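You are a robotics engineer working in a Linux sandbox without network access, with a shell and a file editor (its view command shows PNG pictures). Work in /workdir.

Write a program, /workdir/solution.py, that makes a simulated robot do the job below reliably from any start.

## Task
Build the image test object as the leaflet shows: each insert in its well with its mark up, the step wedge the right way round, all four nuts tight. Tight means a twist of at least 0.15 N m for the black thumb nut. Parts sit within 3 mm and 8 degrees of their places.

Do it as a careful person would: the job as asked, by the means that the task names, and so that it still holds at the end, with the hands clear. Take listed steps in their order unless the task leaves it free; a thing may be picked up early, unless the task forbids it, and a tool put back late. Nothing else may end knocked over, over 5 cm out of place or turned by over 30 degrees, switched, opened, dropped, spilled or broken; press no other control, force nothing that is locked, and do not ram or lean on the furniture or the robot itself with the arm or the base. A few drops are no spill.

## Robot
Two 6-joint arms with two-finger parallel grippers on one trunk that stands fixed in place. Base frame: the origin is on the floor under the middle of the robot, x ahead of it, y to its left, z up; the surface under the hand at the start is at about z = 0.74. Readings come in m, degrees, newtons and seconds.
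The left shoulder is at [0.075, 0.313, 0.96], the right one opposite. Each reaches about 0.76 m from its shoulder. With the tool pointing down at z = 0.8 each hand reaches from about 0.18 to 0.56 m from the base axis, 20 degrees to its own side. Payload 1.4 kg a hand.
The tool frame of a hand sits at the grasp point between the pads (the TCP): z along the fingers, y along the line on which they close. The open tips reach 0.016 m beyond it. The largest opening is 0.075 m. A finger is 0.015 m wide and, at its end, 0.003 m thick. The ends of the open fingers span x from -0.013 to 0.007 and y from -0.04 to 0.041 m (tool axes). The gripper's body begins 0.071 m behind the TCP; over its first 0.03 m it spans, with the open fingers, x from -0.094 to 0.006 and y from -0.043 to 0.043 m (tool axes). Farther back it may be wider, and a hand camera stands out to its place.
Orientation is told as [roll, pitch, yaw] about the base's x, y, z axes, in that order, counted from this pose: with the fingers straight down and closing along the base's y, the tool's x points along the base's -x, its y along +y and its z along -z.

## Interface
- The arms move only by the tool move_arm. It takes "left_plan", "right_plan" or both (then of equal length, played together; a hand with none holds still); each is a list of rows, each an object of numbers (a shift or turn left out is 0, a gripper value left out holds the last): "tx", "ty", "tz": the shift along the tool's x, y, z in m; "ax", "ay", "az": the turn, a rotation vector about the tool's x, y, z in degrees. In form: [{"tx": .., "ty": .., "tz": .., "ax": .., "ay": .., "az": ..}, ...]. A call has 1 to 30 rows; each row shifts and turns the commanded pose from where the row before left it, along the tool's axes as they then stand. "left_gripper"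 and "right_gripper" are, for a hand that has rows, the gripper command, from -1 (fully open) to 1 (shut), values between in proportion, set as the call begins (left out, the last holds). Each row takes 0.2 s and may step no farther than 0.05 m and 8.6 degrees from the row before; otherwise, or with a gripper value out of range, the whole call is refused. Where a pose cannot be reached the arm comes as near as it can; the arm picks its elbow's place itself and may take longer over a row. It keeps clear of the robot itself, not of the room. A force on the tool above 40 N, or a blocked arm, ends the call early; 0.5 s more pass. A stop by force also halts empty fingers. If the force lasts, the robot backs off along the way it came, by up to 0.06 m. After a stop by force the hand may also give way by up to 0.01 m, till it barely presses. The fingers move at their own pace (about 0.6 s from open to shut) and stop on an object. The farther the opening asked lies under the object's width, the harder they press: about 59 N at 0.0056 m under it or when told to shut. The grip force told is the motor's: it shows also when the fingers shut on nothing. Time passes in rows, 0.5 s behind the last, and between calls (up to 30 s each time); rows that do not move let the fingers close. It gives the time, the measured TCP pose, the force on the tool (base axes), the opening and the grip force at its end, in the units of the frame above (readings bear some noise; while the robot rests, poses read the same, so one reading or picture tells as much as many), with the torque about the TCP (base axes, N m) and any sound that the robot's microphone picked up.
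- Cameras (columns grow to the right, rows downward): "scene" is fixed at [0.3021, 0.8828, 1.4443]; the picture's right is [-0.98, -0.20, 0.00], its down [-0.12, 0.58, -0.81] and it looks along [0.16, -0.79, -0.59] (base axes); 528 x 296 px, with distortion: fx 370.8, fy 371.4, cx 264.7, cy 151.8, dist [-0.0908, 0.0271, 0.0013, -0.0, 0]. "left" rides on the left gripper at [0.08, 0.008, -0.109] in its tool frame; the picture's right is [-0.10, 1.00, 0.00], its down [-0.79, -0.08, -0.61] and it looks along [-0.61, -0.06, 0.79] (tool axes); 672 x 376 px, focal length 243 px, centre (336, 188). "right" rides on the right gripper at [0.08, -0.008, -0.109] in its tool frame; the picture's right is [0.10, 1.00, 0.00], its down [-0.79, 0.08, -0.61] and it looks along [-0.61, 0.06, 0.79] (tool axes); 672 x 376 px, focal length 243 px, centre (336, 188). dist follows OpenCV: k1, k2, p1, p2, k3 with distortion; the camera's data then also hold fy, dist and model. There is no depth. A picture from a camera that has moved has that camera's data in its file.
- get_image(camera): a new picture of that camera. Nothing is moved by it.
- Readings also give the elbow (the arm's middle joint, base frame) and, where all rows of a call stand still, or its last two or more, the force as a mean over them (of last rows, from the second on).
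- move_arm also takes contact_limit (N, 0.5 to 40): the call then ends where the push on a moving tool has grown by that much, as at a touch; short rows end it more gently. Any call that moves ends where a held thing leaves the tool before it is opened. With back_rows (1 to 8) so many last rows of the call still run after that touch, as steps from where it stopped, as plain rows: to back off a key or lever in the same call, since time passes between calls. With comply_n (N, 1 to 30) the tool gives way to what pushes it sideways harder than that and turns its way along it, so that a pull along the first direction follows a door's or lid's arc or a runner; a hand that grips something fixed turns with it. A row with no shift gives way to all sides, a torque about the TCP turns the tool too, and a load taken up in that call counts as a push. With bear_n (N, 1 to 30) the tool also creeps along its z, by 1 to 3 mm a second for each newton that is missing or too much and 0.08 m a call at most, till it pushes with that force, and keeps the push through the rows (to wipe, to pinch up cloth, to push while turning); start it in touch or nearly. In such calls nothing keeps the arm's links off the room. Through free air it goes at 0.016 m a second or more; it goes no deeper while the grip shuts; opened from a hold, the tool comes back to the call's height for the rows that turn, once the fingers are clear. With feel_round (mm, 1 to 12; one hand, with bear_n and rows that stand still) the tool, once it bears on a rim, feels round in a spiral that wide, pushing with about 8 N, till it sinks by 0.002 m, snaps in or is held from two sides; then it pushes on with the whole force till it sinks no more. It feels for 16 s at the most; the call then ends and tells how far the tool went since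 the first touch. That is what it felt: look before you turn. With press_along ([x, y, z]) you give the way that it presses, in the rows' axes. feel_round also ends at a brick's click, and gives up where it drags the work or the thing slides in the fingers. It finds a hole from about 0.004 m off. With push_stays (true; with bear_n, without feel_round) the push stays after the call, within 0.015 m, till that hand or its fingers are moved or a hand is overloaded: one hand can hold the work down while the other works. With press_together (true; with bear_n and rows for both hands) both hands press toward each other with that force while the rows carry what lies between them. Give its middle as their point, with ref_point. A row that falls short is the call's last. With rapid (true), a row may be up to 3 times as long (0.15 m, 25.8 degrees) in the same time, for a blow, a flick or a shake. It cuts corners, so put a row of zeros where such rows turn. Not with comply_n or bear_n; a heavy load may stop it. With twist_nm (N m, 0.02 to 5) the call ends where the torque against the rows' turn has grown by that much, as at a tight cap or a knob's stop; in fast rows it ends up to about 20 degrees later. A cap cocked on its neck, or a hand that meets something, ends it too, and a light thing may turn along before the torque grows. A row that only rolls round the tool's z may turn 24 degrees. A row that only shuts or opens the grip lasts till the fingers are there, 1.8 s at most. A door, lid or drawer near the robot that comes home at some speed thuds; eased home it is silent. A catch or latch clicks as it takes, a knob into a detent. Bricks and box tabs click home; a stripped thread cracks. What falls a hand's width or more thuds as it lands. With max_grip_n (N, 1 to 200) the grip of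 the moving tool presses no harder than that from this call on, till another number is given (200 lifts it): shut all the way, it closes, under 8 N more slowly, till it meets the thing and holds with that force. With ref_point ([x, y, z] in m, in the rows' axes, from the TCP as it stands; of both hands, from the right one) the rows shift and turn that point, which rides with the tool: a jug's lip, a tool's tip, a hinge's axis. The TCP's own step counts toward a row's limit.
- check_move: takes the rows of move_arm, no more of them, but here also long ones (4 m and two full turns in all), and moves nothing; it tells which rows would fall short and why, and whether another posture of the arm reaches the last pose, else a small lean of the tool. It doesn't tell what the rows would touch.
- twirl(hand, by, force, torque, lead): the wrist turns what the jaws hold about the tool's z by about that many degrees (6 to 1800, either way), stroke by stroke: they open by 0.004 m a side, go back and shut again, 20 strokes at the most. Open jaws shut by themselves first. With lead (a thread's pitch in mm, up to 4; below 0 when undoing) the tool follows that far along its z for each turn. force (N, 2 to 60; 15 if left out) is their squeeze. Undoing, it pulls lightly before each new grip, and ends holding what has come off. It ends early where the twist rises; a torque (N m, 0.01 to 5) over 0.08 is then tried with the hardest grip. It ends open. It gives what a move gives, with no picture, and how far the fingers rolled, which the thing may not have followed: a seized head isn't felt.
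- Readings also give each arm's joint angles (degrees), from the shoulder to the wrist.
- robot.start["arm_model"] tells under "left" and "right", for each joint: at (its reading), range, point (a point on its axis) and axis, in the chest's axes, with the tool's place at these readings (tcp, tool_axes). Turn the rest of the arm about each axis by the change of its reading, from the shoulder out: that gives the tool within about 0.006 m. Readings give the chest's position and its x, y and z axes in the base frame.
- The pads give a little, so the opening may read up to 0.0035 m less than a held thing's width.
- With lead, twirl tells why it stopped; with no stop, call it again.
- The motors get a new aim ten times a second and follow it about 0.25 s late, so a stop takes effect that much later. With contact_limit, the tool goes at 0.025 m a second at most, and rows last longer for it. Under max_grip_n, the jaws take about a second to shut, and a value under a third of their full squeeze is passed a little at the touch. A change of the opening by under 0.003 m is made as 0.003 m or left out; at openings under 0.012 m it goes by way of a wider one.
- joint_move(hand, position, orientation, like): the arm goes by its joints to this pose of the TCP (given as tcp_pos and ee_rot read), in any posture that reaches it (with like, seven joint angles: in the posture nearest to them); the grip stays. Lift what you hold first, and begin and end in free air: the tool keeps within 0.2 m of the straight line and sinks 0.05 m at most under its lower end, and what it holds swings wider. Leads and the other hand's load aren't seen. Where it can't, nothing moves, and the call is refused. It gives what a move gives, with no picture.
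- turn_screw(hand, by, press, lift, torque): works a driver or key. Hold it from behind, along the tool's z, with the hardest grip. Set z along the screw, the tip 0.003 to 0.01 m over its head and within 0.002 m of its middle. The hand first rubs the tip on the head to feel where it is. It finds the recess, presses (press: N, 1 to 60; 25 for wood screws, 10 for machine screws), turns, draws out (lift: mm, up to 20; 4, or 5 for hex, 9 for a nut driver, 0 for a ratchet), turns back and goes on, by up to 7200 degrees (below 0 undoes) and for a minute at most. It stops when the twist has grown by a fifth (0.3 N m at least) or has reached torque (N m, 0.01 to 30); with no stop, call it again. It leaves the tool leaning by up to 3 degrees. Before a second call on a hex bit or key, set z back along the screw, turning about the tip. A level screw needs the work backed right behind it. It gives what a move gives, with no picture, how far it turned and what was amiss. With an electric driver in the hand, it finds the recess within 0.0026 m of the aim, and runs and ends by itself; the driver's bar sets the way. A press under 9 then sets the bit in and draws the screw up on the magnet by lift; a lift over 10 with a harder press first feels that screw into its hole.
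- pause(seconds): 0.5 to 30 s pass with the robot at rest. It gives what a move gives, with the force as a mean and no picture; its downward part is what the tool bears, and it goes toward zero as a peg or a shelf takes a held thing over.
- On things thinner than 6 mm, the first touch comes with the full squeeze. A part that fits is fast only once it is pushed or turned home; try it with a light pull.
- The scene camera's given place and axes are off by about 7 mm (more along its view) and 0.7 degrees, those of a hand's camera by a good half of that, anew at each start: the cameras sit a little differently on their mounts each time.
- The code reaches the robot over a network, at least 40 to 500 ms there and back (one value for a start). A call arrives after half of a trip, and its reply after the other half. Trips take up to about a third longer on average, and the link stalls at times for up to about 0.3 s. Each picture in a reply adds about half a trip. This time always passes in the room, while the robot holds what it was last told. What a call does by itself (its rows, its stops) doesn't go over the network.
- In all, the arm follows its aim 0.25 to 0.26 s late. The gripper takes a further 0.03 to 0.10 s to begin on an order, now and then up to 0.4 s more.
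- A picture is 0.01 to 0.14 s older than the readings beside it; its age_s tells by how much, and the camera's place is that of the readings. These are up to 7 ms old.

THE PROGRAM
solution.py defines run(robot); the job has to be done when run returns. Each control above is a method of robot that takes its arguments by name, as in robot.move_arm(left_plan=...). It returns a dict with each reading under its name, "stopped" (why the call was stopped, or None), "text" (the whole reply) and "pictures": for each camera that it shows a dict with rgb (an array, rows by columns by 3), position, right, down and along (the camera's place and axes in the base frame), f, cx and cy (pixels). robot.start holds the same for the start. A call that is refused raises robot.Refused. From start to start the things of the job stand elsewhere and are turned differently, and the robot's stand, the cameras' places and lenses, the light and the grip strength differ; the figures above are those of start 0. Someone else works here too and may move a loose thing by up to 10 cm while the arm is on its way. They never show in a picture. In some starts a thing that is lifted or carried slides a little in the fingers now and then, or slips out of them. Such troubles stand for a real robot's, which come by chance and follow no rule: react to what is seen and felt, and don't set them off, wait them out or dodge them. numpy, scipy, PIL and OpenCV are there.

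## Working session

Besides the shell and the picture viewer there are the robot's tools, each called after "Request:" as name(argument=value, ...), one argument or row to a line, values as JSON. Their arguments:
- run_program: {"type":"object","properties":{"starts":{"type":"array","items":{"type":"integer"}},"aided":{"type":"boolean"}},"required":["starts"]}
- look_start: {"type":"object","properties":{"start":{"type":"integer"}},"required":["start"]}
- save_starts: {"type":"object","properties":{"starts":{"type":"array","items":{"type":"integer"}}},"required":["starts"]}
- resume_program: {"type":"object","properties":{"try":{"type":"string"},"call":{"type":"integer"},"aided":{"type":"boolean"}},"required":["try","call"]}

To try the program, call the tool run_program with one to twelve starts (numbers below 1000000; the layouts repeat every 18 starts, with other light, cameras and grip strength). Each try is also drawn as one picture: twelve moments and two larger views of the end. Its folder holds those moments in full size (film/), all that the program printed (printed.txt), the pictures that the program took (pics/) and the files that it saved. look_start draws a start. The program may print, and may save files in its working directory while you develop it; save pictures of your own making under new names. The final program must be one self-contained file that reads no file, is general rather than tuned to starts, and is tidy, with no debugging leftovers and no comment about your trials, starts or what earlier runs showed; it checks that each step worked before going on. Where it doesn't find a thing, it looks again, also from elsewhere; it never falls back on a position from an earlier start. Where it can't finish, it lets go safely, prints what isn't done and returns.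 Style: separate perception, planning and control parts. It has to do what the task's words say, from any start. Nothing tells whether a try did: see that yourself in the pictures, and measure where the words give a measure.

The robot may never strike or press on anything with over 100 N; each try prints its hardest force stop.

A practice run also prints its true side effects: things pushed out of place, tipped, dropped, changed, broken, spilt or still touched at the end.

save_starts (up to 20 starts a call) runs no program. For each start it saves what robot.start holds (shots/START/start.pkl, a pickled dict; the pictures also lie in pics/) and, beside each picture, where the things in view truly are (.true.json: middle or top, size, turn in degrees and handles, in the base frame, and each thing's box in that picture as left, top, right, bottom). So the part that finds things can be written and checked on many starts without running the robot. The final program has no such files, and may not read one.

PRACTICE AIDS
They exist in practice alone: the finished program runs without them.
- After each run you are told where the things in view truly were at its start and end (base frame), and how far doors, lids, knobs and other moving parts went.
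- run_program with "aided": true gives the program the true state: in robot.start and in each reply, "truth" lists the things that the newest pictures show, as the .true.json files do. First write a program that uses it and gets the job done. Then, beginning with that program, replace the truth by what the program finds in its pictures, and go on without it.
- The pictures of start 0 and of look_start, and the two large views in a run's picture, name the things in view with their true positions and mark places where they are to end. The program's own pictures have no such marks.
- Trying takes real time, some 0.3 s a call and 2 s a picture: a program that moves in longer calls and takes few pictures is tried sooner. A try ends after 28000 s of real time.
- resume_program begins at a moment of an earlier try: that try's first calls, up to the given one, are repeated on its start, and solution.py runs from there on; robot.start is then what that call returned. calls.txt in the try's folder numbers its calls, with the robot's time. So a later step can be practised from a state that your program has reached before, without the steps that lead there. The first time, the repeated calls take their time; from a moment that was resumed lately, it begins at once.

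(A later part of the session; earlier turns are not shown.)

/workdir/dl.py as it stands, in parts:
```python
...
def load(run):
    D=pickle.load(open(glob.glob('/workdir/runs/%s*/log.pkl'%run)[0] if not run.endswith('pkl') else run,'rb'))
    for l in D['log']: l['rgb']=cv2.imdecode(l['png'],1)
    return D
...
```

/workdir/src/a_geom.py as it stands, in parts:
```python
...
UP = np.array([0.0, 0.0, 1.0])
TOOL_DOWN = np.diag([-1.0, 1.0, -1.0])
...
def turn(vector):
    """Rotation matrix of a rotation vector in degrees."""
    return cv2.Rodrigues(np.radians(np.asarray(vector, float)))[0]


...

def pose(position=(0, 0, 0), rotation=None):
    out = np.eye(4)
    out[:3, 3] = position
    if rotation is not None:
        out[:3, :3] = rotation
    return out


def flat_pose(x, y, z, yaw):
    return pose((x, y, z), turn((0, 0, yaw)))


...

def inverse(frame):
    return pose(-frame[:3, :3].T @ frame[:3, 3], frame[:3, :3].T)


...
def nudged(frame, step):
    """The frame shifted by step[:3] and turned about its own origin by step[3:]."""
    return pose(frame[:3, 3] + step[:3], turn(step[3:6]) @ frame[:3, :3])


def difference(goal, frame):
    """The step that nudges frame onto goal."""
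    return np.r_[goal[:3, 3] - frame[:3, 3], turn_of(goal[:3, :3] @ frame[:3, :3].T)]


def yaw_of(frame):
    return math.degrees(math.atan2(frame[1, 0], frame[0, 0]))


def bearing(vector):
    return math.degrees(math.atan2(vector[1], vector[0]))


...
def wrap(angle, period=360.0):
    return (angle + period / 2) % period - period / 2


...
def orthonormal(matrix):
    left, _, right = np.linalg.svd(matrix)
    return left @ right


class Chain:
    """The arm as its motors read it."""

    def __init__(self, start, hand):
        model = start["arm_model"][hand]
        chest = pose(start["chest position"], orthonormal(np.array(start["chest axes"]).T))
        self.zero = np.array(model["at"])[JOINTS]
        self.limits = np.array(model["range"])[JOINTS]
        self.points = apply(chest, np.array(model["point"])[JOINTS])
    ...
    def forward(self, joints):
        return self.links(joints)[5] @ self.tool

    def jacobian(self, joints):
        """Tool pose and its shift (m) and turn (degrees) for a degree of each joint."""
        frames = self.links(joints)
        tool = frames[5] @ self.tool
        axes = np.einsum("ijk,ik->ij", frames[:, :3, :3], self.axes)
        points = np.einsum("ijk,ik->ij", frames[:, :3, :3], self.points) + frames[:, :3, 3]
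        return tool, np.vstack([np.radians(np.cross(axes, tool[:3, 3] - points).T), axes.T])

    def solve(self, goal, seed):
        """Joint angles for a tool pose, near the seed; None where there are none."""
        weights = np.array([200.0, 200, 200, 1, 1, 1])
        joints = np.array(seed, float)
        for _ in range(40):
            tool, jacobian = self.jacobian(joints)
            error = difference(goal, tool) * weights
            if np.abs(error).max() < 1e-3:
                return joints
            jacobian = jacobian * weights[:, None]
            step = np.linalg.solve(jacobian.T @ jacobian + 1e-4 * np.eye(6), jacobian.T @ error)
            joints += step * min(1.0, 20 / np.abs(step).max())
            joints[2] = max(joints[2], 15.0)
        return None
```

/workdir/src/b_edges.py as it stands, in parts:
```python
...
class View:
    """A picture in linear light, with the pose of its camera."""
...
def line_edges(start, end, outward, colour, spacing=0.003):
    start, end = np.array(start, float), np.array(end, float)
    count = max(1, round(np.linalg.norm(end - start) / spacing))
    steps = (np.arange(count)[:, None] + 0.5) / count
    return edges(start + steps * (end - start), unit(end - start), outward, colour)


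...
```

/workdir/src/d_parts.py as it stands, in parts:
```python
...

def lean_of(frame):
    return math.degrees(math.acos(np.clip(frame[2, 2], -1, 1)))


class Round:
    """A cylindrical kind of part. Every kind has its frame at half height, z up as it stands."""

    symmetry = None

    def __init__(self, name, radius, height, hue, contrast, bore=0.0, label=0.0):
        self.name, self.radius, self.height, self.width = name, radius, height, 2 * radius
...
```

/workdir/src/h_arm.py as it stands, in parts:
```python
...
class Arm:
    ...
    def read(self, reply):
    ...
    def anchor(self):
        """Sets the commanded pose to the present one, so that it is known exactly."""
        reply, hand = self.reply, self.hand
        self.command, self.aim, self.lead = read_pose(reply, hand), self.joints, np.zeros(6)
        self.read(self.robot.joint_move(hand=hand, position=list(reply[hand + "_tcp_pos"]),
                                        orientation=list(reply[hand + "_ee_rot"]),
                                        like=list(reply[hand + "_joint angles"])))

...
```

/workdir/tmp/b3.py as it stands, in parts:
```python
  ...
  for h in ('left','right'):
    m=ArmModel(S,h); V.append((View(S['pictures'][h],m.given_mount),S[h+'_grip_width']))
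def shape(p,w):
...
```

View /workdir/tmp/m.png

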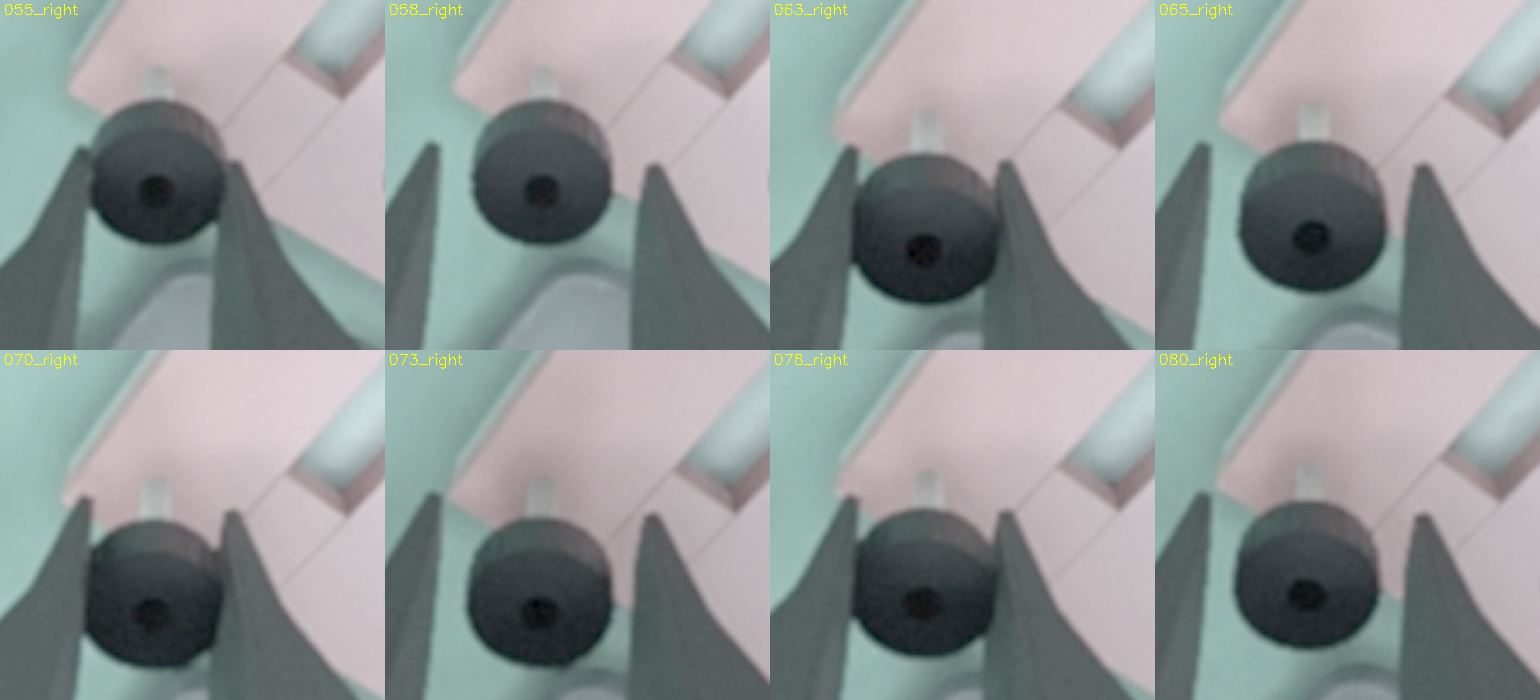

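```bash
cd /workdir; python3 - <<'E'
import pickle,numpy as np
for s in (0,5,9,13,17):
    S=pickle.load(open(f'shots/{s}/start.pkl','rb')); print(S['chest position'],np.round(S['chest axes'],3).tolist(),S['arm_model']['left']['range'])
E
cp -r src tmp/src_old
cat > src/f_model.py <<'E'
from e_bench import *
# ----------------------------------------------------------------------------
# Perception: the arms as they truly are
# ----------------------------------------------------------------------------

STIFFNESS = np.radians([80.0, 80, 80, 10, 10, 10])
OPEN = 0.075
CAMERA_BOX = box((0.064, 0.096), (-0.026, 0.026), (-0.128, -0.092))


def hand_solids(width):
    """The gripper at an opening as convex solids, in the tool frame."""
    solids = [box((-0.094, 0.006), (-0.046, 0.046), (-0.11, -0.062))]
    for side in (1, -1):
        tip, knee, root = (box((back, 0.006), side * (width / 2 + np.array([0, thick])), (z,))
                           for z, back, thick in ((0.016, -0.005, 0.0024), (-0.006, -0.023, 0.0063),
                                                  (-0.068, -0.072, 0.028)))
        solids += [np.stack(ends, 1).reshape(8, 3) for ends in ((tip, knee), (knee, root))]
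    return solids


def finger_shape(width):
    """The outline of the finger tips as the hand's camera sees it."""
    lines = (((6, 2.7, 14), (6, 5.9, -4), (0, 1, 0), 1.5), ((4, 0.1, 16), (-3, 0.1, 16), (0, -1, 0), 1.5),
             ((-8, -0.2, 12.5), (-24, -0.2, -8), (0, -1, 0), 3), ((6, 0.5, 14.7), (6, 1.5, 14.7), UP, 0.3))
    rows = []
    for mirror in (np.ones(3), np.array([1, -1, 1])):
        for *ends, outward, spacing in lines:
            first, last = (np.array(ends) / 1000 + (0, width / 2, 0)) * mirror
            rows.append(line_edges(first, last, outward * mirror, BLACK, spacing / 1000))
    return lambda eye: np.vstack(rows)


def read_pose(reply, hand):
    roll, pitch, yaw = reply[hand + "_ee_rot"]
    rotation = turn((0, 0, yaw)) @ turn((0, pitch, 0)) @ turn((roll, 0, 0)) @ TOOL_DOWN
    return pose(reply[hand + "_tcp_pos"], rotation)


class ArmModel:
    """An arm's chain with its errors: joint offsets, a drift of the readings, the base's shift
    and tilt, the fingers' shift and the camera's turn."""

    SPREADS = np.repeat([0.7, 1.5, 3, 1.5, 0.012, 0.012, 0.7, 0.0015, 0.5], [1, 2, 2, 1, 3, 3, 2, 3, 3])
    DRIFT_WEIGHTS = np.array([57.3] * 3 + [8.0] * 3)

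    def __init__(self, start, hand):
        self.chain = Chain(start, hand)
        self.side = 1 if hand == "left" else -1
        self.shoulder = self.chain.points[0]
        picture = start["pictures"][hand]
        axes = orthonormal(np.array([picture["right"], picture["down"], picture["along"]]).T)
        self.seen_mount = inverse(read_pose(start, hand)) @ pose(picture["position"], axes)
        self.sightings = []
        self.adjust(np.zeros(len(self.SPREADS)))

    def adjust(self, errors):
        self.errors = errors
        self.offsets, self.drift, shift, tilt, fingers, camera = np.split(errors, [6, 9, 12, 14, 17])
        self.base = pose(self.shoulder + shift, turn((*tilt, 0))) @ pose(-self.shoulder)
        self.fingers = pose(fingers)
        self.mount = pose(rotation=turn(camera)) @ self.seen_mount

    def find_fingers(self, pictures, width):
        """Places the camera on the hand by where the finger tips show; tells whether they did."""
        views = [View(picture, self.seen_mount) for picture in pictures]
        fit = Fit(views, finger_shape(width), np.eye(4), [0.004] * 3 + [0.4] * 3, (14, 12, 9, 6, 4, 2.5, 2))
        if fit.quality > 0.6:
            self.seen_mount = inverse(fit.pose) @ self.seen_mount
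            self.adjust(self.errors)
        return fit.quality > 0.6

    def bend(self, true_joints):
        """How far the joints truly stand from their readings."""
        slopes = self.chain.jacobian(true_joints)[1] * self.DRIFT_WEIGHTS[:, None]
        drift = np.r_[self.drift, 0, 0, 0] * self.DRIFT_WEIGHTS
        return self.offsets + slopes.T @ np.linalg.solve(slopes @ slopes.T + 0.045 ** 2 * np.eye(6), drift)

    def tool(self, joints):
        true_joints = joints + self.offsets
        for _ in range(5):
            true_joints = joints + self.bend(true_joints)
        return self.base @ self.chain.forward(true_joints) @ self.fingers

    def camera(self, joints):
        return self.tool(joints) @ self.mount

    def azimuth(self, point):
        return bearing(point[:2] - self.shoulder[:2])

    def distance(self, points):
        return np.linalg.norm(points[..., :2] - self.shoulder[:2], axis=-1)

    def solve(self, goal, seed=None, elbow=17, margin=2):
        """Joint readings that put the tool at goal with the elbow bent; None if there are none."""
        if seed is None:
            azimuth = self.azimuth(goal[:3, 3])
            roll = wrap(bearing(goal[:3, 1]) - 90 - azimuth)
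            if abs(roll) > 130:
                return None
            seed = np.array([-self.side * azimuth, 45, 70, 60, 90, self.side * roll])
        true_joints = self.chain.solve(inverse(self.base) @ goal @ inverse(self.fingers), seed + self.offsets)
        if true_joints is None:
            return None
        joints = true_joints - self.bend(true_joints)
        both, (low, high) = np.array([joints, true_joints]), self.chain.limits.T
        within = (both > low + margin).all() and (both < high - margin).all()
        return joints if within and both[:, 2].min() > elbow else None

    def lean(self, joints, force):
        """How far the soft joints must be aimed past their place to exert a force at the tool."""
        return np.degrees(self.chain.jacobian(joints + self.offsets)[1][:3].T @ force) / STIFFNESS

    def calibrate(self, anchors):
        """Adjusts the errors so that all sightings of the plate agree; returns where it last lay.

        A sighting holds the joints, the plate's pose in the camera, that pose's deviation and the
        number of the place where the plate then lay. anchors gives the poses of known places.
        """
        count = len(self.SPREADS)
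        unknown = {place: self.camera(joints) @ seen for joints, seen, _, place in self.sightings
                   if place not in anchors}

        def unpack(values):
            self.adjust(values[:count] * self.SPREADS)
            steps = values[count:].reshape(-1, 3)
            return {**anchors, **{place: nudged(levelled(frame, PLATE_TOP), np.r_[step[:2] / 1000, 0, 0, 0, step[2]])
                                  for (place, frame), step in zip(unknown.items(), steps)}}

        def misfits(values):
            plates = unpack(values)
            return np.concatenate([difference(self.camera(joints) @ seen, plates[place])
                                   / np.hypot(2 * deviation, [0.0008] * 3 + [0.2] * 3)
                                   for joints, seen, deviation, place in self.sightings] + [values[:count]])

        first = np.r_[self.errors / self.SPREADS, np.zeros(3 * len(unknown))]
        result = least_squares(misfits, first + 1e-3, loss="soft_l1", f_scale=2, ftol=1e-3, max_nfev=15)
        self.misfit = result.fun[:-count].std()
        return unpack(result.x)[self.sightings[-1][3]]
E
python3 - <<'E'
s=open('src/a_geom.py').read()
s=s.replace('''def inverse(frame):''','''def levelled(frame, height):
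    return flat_pose(*frame[:2, 3], height, yaw_of(frame))


def spun(frame, angle):
    """The frame turned about its own z."""
    return frame @ flat_pose(0, 0, 0, angle)


def inverse(frame):''')
s=s.replace('''def bearing(vector):''','''def lean_of(frame):
    return math.degrees(math.acos(np.clip(frame[2, 2], -1, 1)))


def apart(one, other):
    """The distance between two frames, seen from above."""
    return np.linalg.norm(one[:2, 3] - other[:2, 3])


def bearing(vector):''')
s=s.replace('''class Chain:''','''def box(xs, ys, zs):
    return np.array(list(itertools.product(xs, ys, zs)))


def filled(corners, spacing=0.007):
    """Points all through a solid whose eight corners are in the order that box gives."""
    points = corners.reshape(2, 2, 2, 3)
    for axis in range(3):
        first, last = np.moveaxis(points, axis, 0)
        count = math.ceil(np.linalg.norm(last - first, axis=-1).max() / spacing) + 1
        points = np.linspace(first, last, count, axis=axis)
    return points.reshape(-1, 3)


class Chain:''')
s=s.replace('''        return tool, np.vstack([np.radians(np.cross(axes, tool[:3, 3] - points).T), axes.T])''','''        levers = np.radians(tool[:3, 3] - points)
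        shifts = axes[:, [1, 2, 0]] * levers[:, [2, 0, 1]] - axes[:, [2, 0, 1]] * levers[:, [1, 2, 0]]
        return tool, np.vstack([shifts.T, axes.T])''')
s=s.replace("for _ in range(40):","for _ in range(16):")
open('src/a_geom.py','w').write(s)
E
```

```text
[-0.0, 0.0003, 0.9599] [[1.0, 0.0, 0.0], [0.0, 1.0, 0.0], [0.0, 0.0, 1.0]] [[-148.0, 173.0], [-88.0, 118.0], [0.0, 0.0], [2.0, 175.0], [-88.0, 88.0], [2.0, 178.0], [-118.0, 118.0]]
[0.0001, -0.0002, 0.96] [[1.0, 0.0, 0.0], [0.0, 1.0, 0.0], [0.0, 0.0, 1.0]] [[-148.0, 173.0], [-88.0, 118.0], [0.0, 0.0], [2.0, 175.0], [-88.0, 88.0], [2.0, 178.0], [-118.0, 118.0]]
[-0.0001, -0.0, 0.9602] [[1.0, 0.0, 0.0], [0.0, 1.0, 0.0], [0.0, 0.0, 1.0]] [[-148.0, 173.0], [-88.0, 118.0], [0.0, 0.0], [2.0, 175.0], [-88.0, 88.0], [2.0, 178.0], [-118.0, 118.0]]
[0.0, -0.0, 0.9601] [[1.0, 0.0, 0.0], [0.0, 1.0, 0.0], [0.0, 0.0, 1.0]] [[-148.0, 173.0], [-88.0, 118.0], [0.0, 0.0], [2.0, 175.0], [-88.0, 88.0], [2.0, 178.0], [-118.0, 118.0]]
[-0.0, 0.0, 0.9598] [[1.0, 0.0, 0.0], [0.0, 1.0, 0.0], [0.0, 0.0, 1.0]] [[-148.0, 173.0], [-88.0, 118.0], [0.0, 0.0], [2.0, 175.0], [-88.0, 88.0], [2.0, 178.0], [-118.0, 118.0]]
```

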